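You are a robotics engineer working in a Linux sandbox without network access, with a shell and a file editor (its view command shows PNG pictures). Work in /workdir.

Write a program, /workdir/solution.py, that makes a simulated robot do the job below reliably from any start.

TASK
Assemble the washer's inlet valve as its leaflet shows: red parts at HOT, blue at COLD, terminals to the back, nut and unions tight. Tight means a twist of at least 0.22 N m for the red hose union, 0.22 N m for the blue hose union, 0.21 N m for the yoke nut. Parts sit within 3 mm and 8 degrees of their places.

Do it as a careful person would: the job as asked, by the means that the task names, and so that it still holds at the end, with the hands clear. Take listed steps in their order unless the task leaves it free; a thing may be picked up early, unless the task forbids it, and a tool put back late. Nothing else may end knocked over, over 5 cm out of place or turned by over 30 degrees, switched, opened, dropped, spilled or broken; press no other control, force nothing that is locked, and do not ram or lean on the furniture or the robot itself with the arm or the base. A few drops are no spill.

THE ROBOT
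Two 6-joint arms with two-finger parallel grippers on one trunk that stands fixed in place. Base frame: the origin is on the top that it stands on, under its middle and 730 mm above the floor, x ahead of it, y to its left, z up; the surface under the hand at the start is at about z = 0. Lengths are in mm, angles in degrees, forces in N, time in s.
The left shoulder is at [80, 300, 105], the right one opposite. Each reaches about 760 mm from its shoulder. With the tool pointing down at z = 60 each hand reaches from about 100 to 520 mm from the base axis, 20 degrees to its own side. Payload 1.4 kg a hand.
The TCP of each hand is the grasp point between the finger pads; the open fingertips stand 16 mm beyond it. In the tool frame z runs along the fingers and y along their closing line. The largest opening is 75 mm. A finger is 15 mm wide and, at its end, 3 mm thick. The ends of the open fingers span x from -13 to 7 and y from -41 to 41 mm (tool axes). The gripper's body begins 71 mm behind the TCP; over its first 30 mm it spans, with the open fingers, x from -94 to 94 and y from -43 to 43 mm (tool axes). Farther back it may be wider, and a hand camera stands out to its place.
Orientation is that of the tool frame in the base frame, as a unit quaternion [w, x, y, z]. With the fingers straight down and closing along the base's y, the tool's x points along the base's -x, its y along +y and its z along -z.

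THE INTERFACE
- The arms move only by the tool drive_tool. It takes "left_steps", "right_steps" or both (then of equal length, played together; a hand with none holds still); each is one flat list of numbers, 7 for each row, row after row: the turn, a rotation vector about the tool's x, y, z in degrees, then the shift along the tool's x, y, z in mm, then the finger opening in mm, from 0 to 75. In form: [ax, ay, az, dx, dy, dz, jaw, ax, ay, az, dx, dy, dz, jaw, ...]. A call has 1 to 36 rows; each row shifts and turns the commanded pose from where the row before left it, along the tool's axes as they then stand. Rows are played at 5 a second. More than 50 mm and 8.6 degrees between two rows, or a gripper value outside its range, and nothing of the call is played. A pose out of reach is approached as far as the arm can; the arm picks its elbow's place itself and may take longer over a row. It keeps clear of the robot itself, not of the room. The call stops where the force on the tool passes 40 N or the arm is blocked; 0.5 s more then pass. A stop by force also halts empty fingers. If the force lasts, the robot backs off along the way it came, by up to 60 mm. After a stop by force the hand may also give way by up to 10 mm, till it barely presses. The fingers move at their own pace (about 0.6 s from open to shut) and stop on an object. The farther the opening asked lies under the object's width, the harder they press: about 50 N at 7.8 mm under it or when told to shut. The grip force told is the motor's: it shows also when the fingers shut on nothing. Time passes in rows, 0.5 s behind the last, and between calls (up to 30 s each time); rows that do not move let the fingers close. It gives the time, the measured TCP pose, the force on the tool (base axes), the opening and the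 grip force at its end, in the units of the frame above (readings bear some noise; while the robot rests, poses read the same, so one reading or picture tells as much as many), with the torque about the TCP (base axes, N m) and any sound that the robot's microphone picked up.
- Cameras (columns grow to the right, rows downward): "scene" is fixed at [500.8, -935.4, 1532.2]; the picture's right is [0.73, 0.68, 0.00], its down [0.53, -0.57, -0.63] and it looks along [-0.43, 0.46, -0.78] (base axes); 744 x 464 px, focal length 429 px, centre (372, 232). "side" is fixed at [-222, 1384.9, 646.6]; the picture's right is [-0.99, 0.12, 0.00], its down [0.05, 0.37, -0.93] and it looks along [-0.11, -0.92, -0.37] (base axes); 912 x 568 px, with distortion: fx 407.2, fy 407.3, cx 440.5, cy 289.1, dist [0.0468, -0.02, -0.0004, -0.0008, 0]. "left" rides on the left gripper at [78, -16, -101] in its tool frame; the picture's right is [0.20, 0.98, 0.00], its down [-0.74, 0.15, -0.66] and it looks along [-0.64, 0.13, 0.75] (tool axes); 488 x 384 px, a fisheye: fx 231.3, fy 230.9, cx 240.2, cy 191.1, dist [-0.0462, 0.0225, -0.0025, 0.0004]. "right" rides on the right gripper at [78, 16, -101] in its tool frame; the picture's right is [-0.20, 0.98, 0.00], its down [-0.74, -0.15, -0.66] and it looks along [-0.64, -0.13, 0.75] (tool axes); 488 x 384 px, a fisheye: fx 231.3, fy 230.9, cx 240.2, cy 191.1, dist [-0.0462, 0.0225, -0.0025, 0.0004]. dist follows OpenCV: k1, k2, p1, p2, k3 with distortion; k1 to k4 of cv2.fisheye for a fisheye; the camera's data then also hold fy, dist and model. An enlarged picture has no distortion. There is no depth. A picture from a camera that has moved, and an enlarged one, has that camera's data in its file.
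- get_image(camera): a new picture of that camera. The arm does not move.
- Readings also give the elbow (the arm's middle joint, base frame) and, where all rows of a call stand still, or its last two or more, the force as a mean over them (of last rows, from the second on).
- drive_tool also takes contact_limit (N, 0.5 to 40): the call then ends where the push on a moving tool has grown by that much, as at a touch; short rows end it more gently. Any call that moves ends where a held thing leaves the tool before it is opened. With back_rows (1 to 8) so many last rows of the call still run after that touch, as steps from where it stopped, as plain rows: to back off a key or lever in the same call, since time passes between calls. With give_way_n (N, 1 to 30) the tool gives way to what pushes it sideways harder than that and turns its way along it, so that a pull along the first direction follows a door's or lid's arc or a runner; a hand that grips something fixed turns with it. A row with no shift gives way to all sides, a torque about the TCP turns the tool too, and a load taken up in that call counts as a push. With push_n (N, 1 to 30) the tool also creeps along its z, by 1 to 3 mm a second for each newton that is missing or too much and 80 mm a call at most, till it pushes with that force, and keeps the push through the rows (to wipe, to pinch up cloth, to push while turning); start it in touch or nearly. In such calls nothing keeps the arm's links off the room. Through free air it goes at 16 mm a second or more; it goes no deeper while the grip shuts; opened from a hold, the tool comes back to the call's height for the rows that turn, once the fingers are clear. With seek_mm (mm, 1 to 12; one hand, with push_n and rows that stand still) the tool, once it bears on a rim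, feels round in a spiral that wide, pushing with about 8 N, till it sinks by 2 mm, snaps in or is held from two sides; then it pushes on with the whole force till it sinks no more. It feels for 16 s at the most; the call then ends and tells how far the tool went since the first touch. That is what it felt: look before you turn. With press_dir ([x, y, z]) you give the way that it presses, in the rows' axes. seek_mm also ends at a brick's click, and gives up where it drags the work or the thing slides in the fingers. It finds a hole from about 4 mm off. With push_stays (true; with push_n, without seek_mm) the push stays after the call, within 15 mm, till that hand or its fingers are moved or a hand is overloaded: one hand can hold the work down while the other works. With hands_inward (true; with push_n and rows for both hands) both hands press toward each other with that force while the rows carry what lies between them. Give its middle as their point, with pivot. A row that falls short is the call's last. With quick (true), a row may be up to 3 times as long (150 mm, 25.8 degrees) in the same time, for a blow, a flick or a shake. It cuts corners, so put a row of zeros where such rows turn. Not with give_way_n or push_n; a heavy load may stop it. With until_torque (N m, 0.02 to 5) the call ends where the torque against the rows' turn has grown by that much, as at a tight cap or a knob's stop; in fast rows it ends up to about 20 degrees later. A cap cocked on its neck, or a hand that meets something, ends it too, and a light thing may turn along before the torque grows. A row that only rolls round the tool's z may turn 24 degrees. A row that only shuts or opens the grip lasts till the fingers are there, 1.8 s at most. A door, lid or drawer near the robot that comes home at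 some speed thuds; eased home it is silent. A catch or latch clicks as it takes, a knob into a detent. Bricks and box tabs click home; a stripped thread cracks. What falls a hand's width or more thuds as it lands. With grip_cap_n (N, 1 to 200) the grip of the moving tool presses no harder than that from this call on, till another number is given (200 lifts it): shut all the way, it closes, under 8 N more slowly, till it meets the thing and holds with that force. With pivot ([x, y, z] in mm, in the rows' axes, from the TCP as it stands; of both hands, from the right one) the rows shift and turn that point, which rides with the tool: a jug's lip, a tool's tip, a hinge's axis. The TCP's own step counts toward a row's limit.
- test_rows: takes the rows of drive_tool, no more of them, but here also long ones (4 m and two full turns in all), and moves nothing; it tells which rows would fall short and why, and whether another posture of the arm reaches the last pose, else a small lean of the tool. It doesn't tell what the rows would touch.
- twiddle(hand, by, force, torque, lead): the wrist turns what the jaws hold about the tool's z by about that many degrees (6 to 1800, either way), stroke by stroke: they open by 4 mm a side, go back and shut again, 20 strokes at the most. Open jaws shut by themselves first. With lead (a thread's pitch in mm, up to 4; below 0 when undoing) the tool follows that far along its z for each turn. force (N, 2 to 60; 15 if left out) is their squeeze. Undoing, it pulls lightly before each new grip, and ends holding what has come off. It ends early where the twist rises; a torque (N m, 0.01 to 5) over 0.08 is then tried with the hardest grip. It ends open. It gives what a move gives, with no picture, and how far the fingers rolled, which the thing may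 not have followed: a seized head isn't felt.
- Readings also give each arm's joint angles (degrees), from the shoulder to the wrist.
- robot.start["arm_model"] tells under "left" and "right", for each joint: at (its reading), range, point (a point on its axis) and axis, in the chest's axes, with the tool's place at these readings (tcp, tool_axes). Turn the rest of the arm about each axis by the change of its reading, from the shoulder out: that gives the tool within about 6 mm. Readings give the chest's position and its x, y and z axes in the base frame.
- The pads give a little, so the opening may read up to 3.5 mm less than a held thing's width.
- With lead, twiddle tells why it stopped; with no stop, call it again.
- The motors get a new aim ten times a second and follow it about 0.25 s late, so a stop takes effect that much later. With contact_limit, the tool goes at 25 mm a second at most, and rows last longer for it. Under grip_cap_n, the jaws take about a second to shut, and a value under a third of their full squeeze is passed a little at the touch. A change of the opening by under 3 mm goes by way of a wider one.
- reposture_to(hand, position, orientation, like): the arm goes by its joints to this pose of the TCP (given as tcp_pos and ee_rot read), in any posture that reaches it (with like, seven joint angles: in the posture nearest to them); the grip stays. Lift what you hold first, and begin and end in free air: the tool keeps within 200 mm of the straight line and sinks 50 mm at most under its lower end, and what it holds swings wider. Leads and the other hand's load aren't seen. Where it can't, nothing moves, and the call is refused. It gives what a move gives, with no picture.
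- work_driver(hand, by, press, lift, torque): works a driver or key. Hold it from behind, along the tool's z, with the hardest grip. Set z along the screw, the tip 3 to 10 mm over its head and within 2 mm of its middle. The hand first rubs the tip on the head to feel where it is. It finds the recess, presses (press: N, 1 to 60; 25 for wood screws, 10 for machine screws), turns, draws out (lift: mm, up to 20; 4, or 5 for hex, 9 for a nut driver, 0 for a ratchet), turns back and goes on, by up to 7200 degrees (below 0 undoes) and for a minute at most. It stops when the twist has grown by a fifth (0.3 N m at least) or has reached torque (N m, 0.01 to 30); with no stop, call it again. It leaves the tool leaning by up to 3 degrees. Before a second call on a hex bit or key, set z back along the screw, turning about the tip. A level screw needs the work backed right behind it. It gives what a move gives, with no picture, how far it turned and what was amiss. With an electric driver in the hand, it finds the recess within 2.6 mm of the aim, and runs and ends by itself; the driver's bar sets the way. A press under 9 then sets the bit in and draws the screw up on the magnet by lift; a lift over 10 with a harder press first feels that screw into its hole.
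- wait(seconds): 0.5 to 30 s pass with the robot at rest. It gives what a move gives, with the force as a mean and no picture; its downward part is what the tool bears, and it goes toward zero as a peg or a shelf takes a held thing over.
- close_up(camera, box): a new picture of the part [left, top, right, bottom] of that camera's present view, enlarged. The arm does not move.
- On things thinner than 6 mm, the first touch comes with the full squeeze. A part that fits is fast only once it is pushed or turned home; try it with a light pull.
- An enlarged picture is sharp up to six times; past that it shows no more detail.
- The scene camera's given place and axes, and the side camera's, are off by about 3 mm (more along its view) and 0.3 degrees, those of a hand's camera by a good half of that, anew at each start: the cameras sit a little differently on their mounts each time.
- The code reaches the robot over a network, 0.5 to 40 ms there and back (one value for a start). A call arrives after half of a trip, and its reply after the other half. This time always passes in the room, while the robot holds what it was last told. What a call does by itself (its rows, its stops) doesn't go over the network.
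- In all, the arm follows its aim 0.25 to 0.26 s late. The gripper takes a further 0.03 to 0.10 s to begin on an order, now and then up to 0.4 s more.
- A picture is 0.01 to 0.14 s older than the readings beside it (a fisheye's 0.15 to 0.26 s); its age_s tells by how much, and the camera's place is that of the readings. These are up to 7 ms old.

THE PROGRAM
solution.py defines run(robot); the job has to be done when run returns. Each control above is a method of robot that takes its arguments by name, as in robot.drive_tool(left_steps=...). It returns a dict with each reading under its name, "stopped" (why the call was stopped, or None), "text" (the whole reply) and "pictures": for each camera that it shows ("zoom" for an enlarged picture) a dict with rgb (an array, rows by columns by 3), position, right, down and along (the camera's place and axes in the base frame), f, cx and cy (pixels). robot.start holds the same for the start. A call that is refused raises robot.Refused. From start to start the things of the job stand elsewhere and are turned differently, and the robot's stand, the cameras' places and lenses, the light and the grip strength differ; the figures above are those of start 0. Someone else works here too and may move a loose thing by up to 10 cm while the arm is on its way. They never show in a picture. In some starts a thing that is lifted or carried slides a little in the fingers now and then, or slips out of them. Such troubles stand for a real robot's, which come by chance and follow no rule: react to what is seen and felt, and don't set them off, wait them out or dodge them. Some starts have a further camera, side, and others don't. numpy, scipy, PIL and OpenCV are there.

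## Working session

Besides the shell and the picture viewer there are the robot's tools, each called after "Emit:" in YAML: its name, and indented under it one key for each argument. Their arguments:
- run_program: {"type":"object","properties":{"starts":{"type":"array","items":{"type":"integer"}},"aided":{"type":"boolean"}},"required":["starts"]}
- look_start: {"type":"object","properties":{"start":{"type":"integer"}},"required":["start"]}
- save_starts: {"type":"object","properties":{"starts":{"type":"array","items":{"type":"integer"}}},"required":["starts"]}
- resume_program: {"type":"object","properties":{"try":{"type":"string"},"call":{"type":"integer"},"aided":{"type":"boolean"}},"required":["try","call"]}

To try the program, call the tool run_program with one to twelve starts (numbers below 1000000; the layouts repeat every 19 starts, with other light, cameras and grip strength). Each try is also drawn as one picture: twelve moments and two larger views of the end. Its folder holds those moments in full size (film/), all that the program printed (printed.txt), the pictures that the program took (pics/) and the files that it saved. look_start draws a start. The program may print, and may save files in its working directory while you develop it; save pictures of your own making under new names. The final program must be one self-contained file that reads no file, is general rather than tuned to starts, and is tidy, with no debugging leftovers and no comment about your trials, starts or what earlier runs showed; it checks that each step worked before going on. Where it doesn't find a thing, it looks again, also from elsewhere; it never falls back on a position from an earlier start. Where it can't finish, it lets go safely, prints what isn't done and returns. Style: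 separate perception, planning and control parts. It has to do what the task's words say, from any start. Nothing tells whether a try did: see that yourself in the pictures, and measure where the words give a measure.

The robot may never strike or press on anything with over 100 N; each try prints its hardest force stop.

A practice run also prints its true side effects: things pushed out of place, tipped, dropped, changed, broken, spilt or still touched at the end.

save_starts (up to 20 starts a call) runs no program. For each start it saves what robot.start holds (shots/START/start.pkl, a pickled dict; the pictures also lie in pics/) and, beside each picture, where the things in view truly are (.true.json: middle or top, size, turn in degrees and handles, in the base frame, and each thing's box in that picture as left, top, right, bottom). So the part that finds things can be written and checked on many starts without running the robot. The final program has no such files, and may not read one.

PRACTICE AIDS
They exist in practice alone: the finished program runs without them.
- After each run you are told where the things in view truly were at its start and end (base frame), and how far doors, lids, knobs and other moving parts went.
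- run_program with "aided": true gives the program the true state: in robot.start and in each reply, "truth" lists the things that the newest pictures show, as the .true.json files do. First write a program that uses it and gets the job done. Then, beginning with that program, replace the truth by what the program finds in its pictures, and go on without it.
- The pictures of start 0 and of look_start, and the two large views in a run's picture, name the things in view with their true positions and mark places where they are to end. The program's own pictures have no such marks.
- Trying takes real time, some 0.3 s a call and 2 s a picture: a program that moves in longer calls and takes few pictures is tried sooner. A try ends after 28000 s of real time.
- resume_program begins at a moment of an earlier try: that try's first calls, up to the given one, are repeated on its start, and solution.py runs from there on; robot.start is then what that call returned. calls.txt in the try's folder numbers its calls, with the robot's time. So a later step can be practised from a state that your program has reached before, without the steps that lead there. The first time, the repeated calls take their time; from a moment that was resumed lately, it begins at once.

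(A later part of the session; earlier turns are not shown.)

```bash
cd /workdir; for d in runs/035_start*; do echo "## $d"; grep -v "^ \|^==" $d/out.txt | sed 's/\[ */[/g; s/  */ /g' | cut -c1-230 | head -40; done
```

```text
## runs/035_start14
TRIAL guide v0 3 ok 0.6 drag [0. 0. 0.] 8.1[-0.1 1.1] 8.5[1.9 0.2]F1 8.7[2.1 -0.1]F7 1.2[-1.5 1. ]F-1
TRIAL guide v1 1 ok 0.4 drag [0. 0. 0.] 4.1[1.9 0.7] 0.8[-0.1 -0.9]F3
TRIAL guide v2 3 ok 0.5 drag [0. 0. 0.] 8.1[-0.2 -0.5] 4.7[1.4 -1. ]F-2 2.3[1.7 0.6]F-2 1.3[0.5 1.7]F1
TRIAL guide v3 1 ok 0.4 drag [0. 0. 0.] 8.0[-0. 0.4] 0.6[0.8 0.2]F0
TRIAL guide v0 2 ok 0.6 drag [0. 0. 0.] 8.1[-1.8 -0.2] 8.5[0.2 0.1]F4 1.2[0.8 -0.4]F4
TRIAL guide v1 2 ok 0.5 drag [0. 0. 0.] 8.1[0.6 0. ] 2.1[-0. -1.5]F-2 0.8[2.7 -0.4]F-1
TRIAL guide v2 3 ok 0.5 drag [0. 0. 0.] 8.1[0.1 -0.5] 5.5[0.4 -1.2]F1 2.9[1.3 -1.1]F1 1.2[0.1 1.9]F0
TRIAL guide v3 2 ok 0.4 drag [0. 0. 0.] 8.1[-2.6 -0.7] 4.5[-0.4 -0.8]F-1 0.5[2. -0.]F2
TRIAL guide v0 1 ok 0.4 drag [0. 0. 0.] 7.9[-0. -0.9] 1.3[-0.3 -0.2]F2
TRIAL guide v1 3 ok 0.6 drag [0. 0. 0.] 8.1[-0.9 -0.6] 8.9[0.3 -0.2]F0 2.2[1.6 -2.2]F6 1.6[-1. 1.8]F5
TRIAL guide v2 5 ok 0.5 drag [0. 0. 0.] 8.2[0.2 0.4] 7.1[-0. -0.5]F-2 6.3[2.3 0.4]F-1 3.4[-1.4 0.2]F0 2.6[0.4 -1.7]F1 1.2[0.6 2.1]F4
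TRIAL guide v3 1 ok 0.5 drag [0. 0. 0.] 8.1[-1.4 -2.3] 1.6[-0.8 -0.7]F3
TRIAL guide v0 1 ok 0.4 drag [0. 0. 0.] 8.0[0.3 -0.1] 1.1[0.3 0.4]F0
TRIAL guide v1 3 ok 0.5 drag [0. 0. 0.] 8.1[-1.8 -0. ] 8.8[-0.8 -1.8]F0 3.3[2.3 -0.6]F-2 1.2[-1.6 2.3]F-3
TRIAL guide v2 3 ok 0.4 drag [0. 0. 0.] 8.1[-0.7 -1.1] 6.0[0.1 -0.8]F-1 4.1[2.6 0. ]F-2 0.9[-0.3 1.6]F1
TRIAL guide v3 1 ok 0.5 drag [0. 0. 0.] 8.2[-0.9 1.3] 0.9[0.4 -1.7]F-0
TRIAL union v0 1 ok 6.6 drag [0. 0. 0.] 13.6[-1.1 0.4] 7.6[-1. -0.7]F-0
TRIAL union v1 2 ok 6.7 drag [-1.2 -0.8 0.9] 14.1[-1.9 -2.4] 12.6[-2.9 0.6]F1 7.7[-0.6 -1. ]F-2
TRIAL union v2 2 ok 6.7 drag [-0.9 -0.8 0.9] 14.1[-1.1 0.4] 11.3[-0.6 1.8]F1 7.9[-0.3 -1.4]F-4
hose union at HOT: it slipped out of the fingers
Not done: diaphragm at HOT, plunger at HOT, plunger guide at HOT, coil at HOT, coil at COLD, yoke, yoke nut, strainer at COLD, washer at COLD, hose union at COLD
end call 665 t 883.6 real 1273 cpu 219 pics 288 MB 666
## runs/035_start18
plunger guide at COLD: it is not where it was
TRIAL guide v0 2 ok 0.3 drag [0. 0. 0.] 7.9[-1.4 -1.1] 8.3[0.1 0.1]F4 1.0[1.3 -1.4]F7
TRIAL guide v1 4 ok 0.4 drag [0. 0. 0.] 8.0[1. 0.1] 8.8[-1.8 -1.6]F5 8.6[2. -1.4]F5 5.1[-1.3 2.2]F1 1.2[0.2 -1.9]F4
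TRIAL guide v2 5 ok 0.4 drag [0. 0. 0.] 7.8[1.1 -0.4] 8.5[4.5 -0.8]F9 8.3[4.6 0.1]F8 8.4[0.6 1.4]F8 5.7[-0.9 -1.3]F-0 1.8[-1.3 0.2]F2
TRIAL guide v3 1 ok 0.4 drag [0. 0. 0.] 8.0[-0.2 0.7] 0.3[0.7 -0.1]F8
TRIAL guide v0 3 ok 0.2 drag [0. 0. 0.] 8.1[-2.6 -1. ] 8.2[-0.1 0.1]F7 4.4[0.7 -0.6]F4 0.8[0.3 0.7]F6
TRIAL guide v1 7 ok 0.4 drag [0. 0. 0.] 8.0[-0.1 -2. ] 8.7[-1.6 -2. ]F-1 8.8[2.6 -1.4]F4 8.9[-2. 3.2]F3 9.2[-0.3 -3. ]F4 8.7[2. 2.]F5 5.5[-1.5 -0.1]F1 0.7[1. -0.5]F6
TRIAL guide v2 2 ok 0.5 drag [0. 0. 0.] 8.0[-1.9 -1.2] 5.3[-1. -0.4]F0 1.2[0.7 -0.6]F0
TRIAL guide v3 1 ok 0.3 drag [0. 0. 0.] 7.9[-1.9 -1.3] 1.5[-1.1 -1.3]F2
TRIAL guide v0 4 ok 0.4 drag [0. 0. 0.] 7.9[1.1 -0.2] 8.4[1.3 -0.3]F7 7.9[2. 0.3]F7 8.2[0.2 1.2]F7 0.7[-0.8 -1. ]F3
TRIAL guide v1 9 NO 8.0 drag [0. 0. 0.] 8.0[-1.5 -2.6] 8.5[-1.1 -1.1]F6 8.8[2. -1.]F2 9.0[-1.2 2.4]F4 8.9[-0.4 -3.2]F5 8.7[2.2 2.3]F-2 8.8[-3.3 -1.3]F6 8.8[0.8 -1.2]F7 8.7[0. 2.9]F5 8.7[-0.2 -3.5]F5
TRIAL guide v2 2 ok 0.3 drag [0. 0. 0.] 8.0[-2.5 -0.4] 4.2[-0.9 -0.5]F0 1.1[1.7 -1.2]F2
TRIAL guide v3 2 ok 0.3 drag [0. 0. 0.] 7.9[-0.8 -0.1] 8.3[1.4 -1.5]F6 0.4[1.4 -1.4]F7
TRIAL guide v0 4 ok 0.3 drag [0. 0. 0.] 8.0[-0.4 -2.4] 8.4[1.1 -1.8]F6 8.3[1.6 -0.6]F7 8.4[0.3 2.2]F4 0.5[-0.1 -1.6]F2
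TRIAL guide v1 5 ok 0.3 drag [0. 0. 0.] 8.0[-1.1 -0.7] 8.6[-1.5 -0.4]F6 8.9[2.8 -1. ]F2 6.0[-1.7 1.7]F0 2.6[-0.4 -2.1]F2 0.9[1.4 1.4]F5
TRIAL guide v2 3 ok 0.2 drag [0. 0. 0.] 8.0[-0.7 1.3] 5.3[-0.8 -0.8]F1 2.3[0.7 -0.9]F1 0.5[0.8 1.6]F4
TRIAL guide v3 1 ok 0.2 drag [0. 0. 0.] 8.0[-2.2 -1.1] 1.3[-1.1 -0.2]F2
TRIAL union v0 1 ok 6.7 drag [0. 0. 0.] 9.8[-0.7 0.2] 6.9[-0.9 0.3]F6
TRIAL union v1 4 ok 6.7 drag [0. 0. 0.] 10.2[2. -2.4] 10.8[-1.6 -1. ]F4 10.7[2.3 0.3]F-0 10.5[-2.8 0.8]F4 7.4[-1.2 -0.3]F4
hose union at HOT: it slipped out of the fingers
Not done: diaphragm at HOT, plunger at HOT, plunger guide at HOT, coil at HOT, coil at COLD, yoke, yoke nut, strainer at COLD, washer at COLD, hose union at COLD
end call 736 t 1012.6 real 1599 cpu 210 pics 308 MB 1417
## runs/035_start2
TRIAL guide v0 1 ok 0.3 drag [0. 0. 0.] 8.0[-1.5 -0. ] 0.5[-0.4 -0.9]F5
TRIAL guide v1 9 NO 8.2 drag [0. 0. 0.] 8.2[0.8 -1.8] 8.6[-1.8 -1.7]F5 8.6[1.9 -0.7]F4 8.8[-1.2 2.4]F6 8.9[0.7 -4.4]F4 8.9[1.5 3.9]F4 9.0[-2.8 -2.4]F3 8.8[2.1 -0.3]F4 8.8[-1.5 2.6]F3 8.7[0.9 -3.5]F-1
TRIAL guide v2 5 ok 0.6 drag [0. 0. 0.] 8.0[1.6 -0.7] 8.1[3.2 -0.4]F5 8.0[3.5 0.6]F7 8.2[-1.4 0.6]F5 4.5[-1.9 -1.2]F0 1.4[-0.6 -0.2]F1
TRIAL guide v3 4 ok 0.4 drag [0. 0. 0.] 8.0[-0.3 0.7] 8.9[1.9 -0.2]F7 8.5[2.3 -0.4]F3 5.6[-2.1 -0.5]F5 0.9[0. -1.7]F2
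TRIAL guide v0 1 ok 0.3 drag [0. 0. 0.] 8.1[-1.2 -0.8] 0.8[-1. -1.3]F3
TRIAL guide v1 2 ok 0.4 drag [0. 0. 0.] 8.1[-1. -0.7] 3.3[-1.9 -1. ]F1 1.0[0.9 -1.7]F6
TRIAL guide v2 9 NO 8.1 drag [0. 0. 0.] 8.0[0.7 -0.2] 8.1[3.6 0.3]F5 8.5[3.3 1. ]F6 8.2[0.3 2.4]F1 8.6[-0.8 -1. ]F7 8.0[-0.5 -0. ]F6 8.1[-0.7 -0.6]F5 8.3[0.5 0. ]F5 8.2[-0.2 1.1]F7 8.4[0.6 -0.6]F7
TRIAL guide v3 1 ok 0.4 drag [0. 0. 0.] 8.0[0.3 -1.1] 0.8[-0.4 -1. ]F7
TRIAL guide v0 2 ok 0.5 drag [0. 0. 0.] 8.1[-3.1 -1.5] 5.4[-1.1 -1.3]F2 1.1[0.3 -0.7]F7
TRIAL guide v1 1 ok 0.3 drag [0. 0. 0.] 4.1[-0.2 0.7] 1.0[-1.1 -2. ]F-0
TRIAL guide v2 6 ok 0.4 drag [0. 0. 0.] 8.0[-0.3 -2.3] 8.3[2.1 -0.5]F6 8.2[3.6 0.8]F2 8.4[1. 2.5]F7 8.3[0.2 0.1]F0 3.3[-2.4 -0.5]F1 0.6[-1.8 -1.2]F-1
TRIAL guide v3 1 ok 0.4 drag [0. 0. 0.] 8.0[-0.7 -0.7] 0.9[1.1 -0.9]F4
TRIAL guide v0 1 ok 1.4 drag [0. 0. 0.] 8.0[-2. -0.9] 1.9[-1.8 -0.8]F2
TRIAL guide v1 1 ok 0.4 drag [0. 0. 0.] 4.0[0.4 -0.1] 1.8[-1.4 -2. ]F2
TRIAL guide v2 2 ok 0.4 drag [0. 0. 0.] 7.0[0.5 0.2] 3.8[-2.1 -0.5]F2 0.6[1.1 -1.1]F-2
TRIAL guide v3 3 ok 0.4 drag [0. 0. 0.] 8.0[-0.3 -1.2] 8.5[1.5 -1.3]F3 8.1[0.9 -0.2]F7 0.9[-0. 0.7]F6
plunger guide at COLD: it does not go in
TRIAL union v0 2 ok 6.4 drag [0. 0. 0.] 13.8[-1. 1.9] 14.0[-0.4 -1.3]F0 7.2[-0.2 -0.8]F-1
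TRIAL union v1 2 ok 6.4 drag [-3.3 -2.4 3. ] 13.2[1.6 -0. ] 10.3[-3.1 0.7]F-1 6.6[-1. -1.3]F0
hose union at HOT: it slipped out of the fingers
Not done: diaphragm at HOT, plunger at HOT, plunger guide at HOT, coil at HOT, coil at COLD, yoke, yoke nut, strainer at COLD, washer at COLD, hose union at COLD
end call 842 t 1074.3 real 1565 cpu 196 pics 364 MB 1798
## runs/035_start5
TRIAL guide v0 1 ok 0.4 drag [0. 0. 0.] 4.1[0.2 0.6] 1.2[-0.4 -0.3]F-1
TRIAL guide v1 3 ok 0.5 drag [0. 0. 0.] 4.1[1. 0.2] 5.0[-0.8 -1.6]F-0 2.2[1.8 -0.7]F-3 1.4[-0.9 1.3]F-1
TRIAL guide v2 7 NO 1.6 drag [0. 0. 0.] 8.1[-1. 0.9] 8.1[1.5 1.5]F6 7.9[3.2 1.5]F0 8.1[0.7 1.7]F2 8.2[-0.3 -2. ]F2 7.9[-0.1 -0.8]F5 4.6[-1.2 -1.7]F1 2.0[-0.5 -1.4]F-0
TRIAL guide v3 3 ok 0.6 drag [0. 0. 0.] 8.1[-1.4 -0.1] 8.8[0.4 -1.4]F4 4.0[1.6 -0.4]F2 1.1[-1. 0.5]F1
TRIAL guide v0 2 ok 0.5 drag [0. 0. 0.] 8.1[-1.2 -0.8] 4.5[0.1 -1.1]F-2 1.2[1.5 -1.1]F-1
TRIAL guide v1 3 ok 1.1 drag [0. 0. 0.] 8.1[-1.2 -0.9] 9.0[-1.6 -1.4]F1 6.1[2.2 -1. ]F-2 1.6[-1.6 0.9]F-1
TRIAL guide v2 2 ok 0.5 drag [0. 0. 0.] 8.2[-2.6 -1.3] 4.5[-0.2 -2.5]F-1 0.9[1.8 -0.1]F-1
TRIAL guide v3 2 ok 1.1 drag [0. 0. 0.] 8.3[1.5 0.7] 8.7[0.4 0.5]F1 1.8[0.8 -1.5]F1
TRIAL guide v0 2 ok 0.5 drag [0. 0. 0.] 8.1[-0.7 -2.4] 2.8[-0.4 -2. ]F-0 1.0[1.4 -0.2]F5
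TRIAL guide v1 9 ok 0.5 drag [0. 0. 0.] 8.2[-1.7 -1.7] 9.3[-1.8 -2. ]F-1 9.4[3.3 0.3]F-2 9.5[-2.3 1.6]F6 7.3[1. -4.]F-1 5.1[0.4 1.4]F-1 5.6[-1. -0.2]F-2 2.1[1.9 -0.1]F-2 2.1[-1.1 0.7]F1 1.3[0.6 -1.6]F-1
TRIAL guide v2 9 NO 8.2 drag [0. 0. 0.] 8.0[-1.3 1.4] 8.4[1.4 1.5]F4 8.3[3. 1.5]F3 8.2[1.5 2.1]F4 8.1[0.9 -0.2]F3 8.0[0.1 0.3]F5 8.5[-0.7 -1.2]F8 8.3[0.3 -1.2]F4 8.1[-1.2 0.8]F5 8.2[0.9 -1. ]F3
TRIAL guide v3 1 ok 0.5 drag [0. 0. 0.] 8.1[-0.9 -2.3] 1.1[-1.4 -1. ]F-0
TRIAL guide v0 2 ok 0.5 drag [0. 0. 0.] 4.0[0.2 -0.2] 5.6[0.1 -0.2]F-1 1.6[1.3 0.1]F4
TRIAL guide v1 7 ok 0.6 drag [0. 0. 0.] 8.1[-1.5 0.5] 9.1[-1.9 -1.7]F2 9.1[3.2 -0.6]F4 9.0[-2.3 1.9]F1 9.1[0.6 -3.4]F-0 5.9[0.5 1.7]F-0 2.7[-1. -1.1]F1 1.2[1.3 0.4]F-0
TRIAL guide v2 6 ok 0.7 drag [0. 0. 0.] 8.1[0.8 1.1] 8.5[2.6 3. ]F2 8.3[3. 1.4]F1 8.5[0.6 2.4]F3 6.9[-0.7 -2.7]F-1 3.9[-1. -1.6]F-1 1.2[-0.8 -1.6]F-0
TRIAL guide v3 5 ok 0.4 drag [0. 0. 0.] 8.2[-1. -0.1] 8.7[-0.7 0.3]F-0 8.6[1.4 0.7]F6 8.7[-0.5 2.5]F3 3.2[0.6 -3. ]F1 0.9[0.3 0.7]F0
TRIAL union v0 2 ok 6.6 drag [0. 0. 0.] 13.9[-2.9 0.7] 11.9[-1.4 -0.1]F-2 7.3[-0.5 -0.8]F-1
TRIAL union v1 3 ok 6.6 drag [-0.5 0.2 1.2] 14.2[1.5 -0.4] 14.3[-0.3 0.2]F-0 11.5[-1.6 -3.1]F-1 6.9[-1.2 -0.3]F-2
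TRIAL union v2 2 ok 6.7 drag [0. 0. 0.] 14.0[0.1 1.1] 11.0[-1. 1.6]F-1 7.5[-0.7 -0.9]F-4
TRIAL union v3 1 ok 6.7 drag [-1.8 -1.4 1.2] 14.2[-1.8 2.8] 7.3[-0.8 0.1]F-0
hose union at HOT: it slipped out of the fingers
Not done: diaphragm at HOT, plunger at HOT, plunger guide at HOT, coil at HOT, coil at COLD, yoke, yoke nut, strainer at COLD, washer at COLD, hose union at COLD
end call 694 t 954.6 real 1470 cpu 162 pics 281 MB 1868
```

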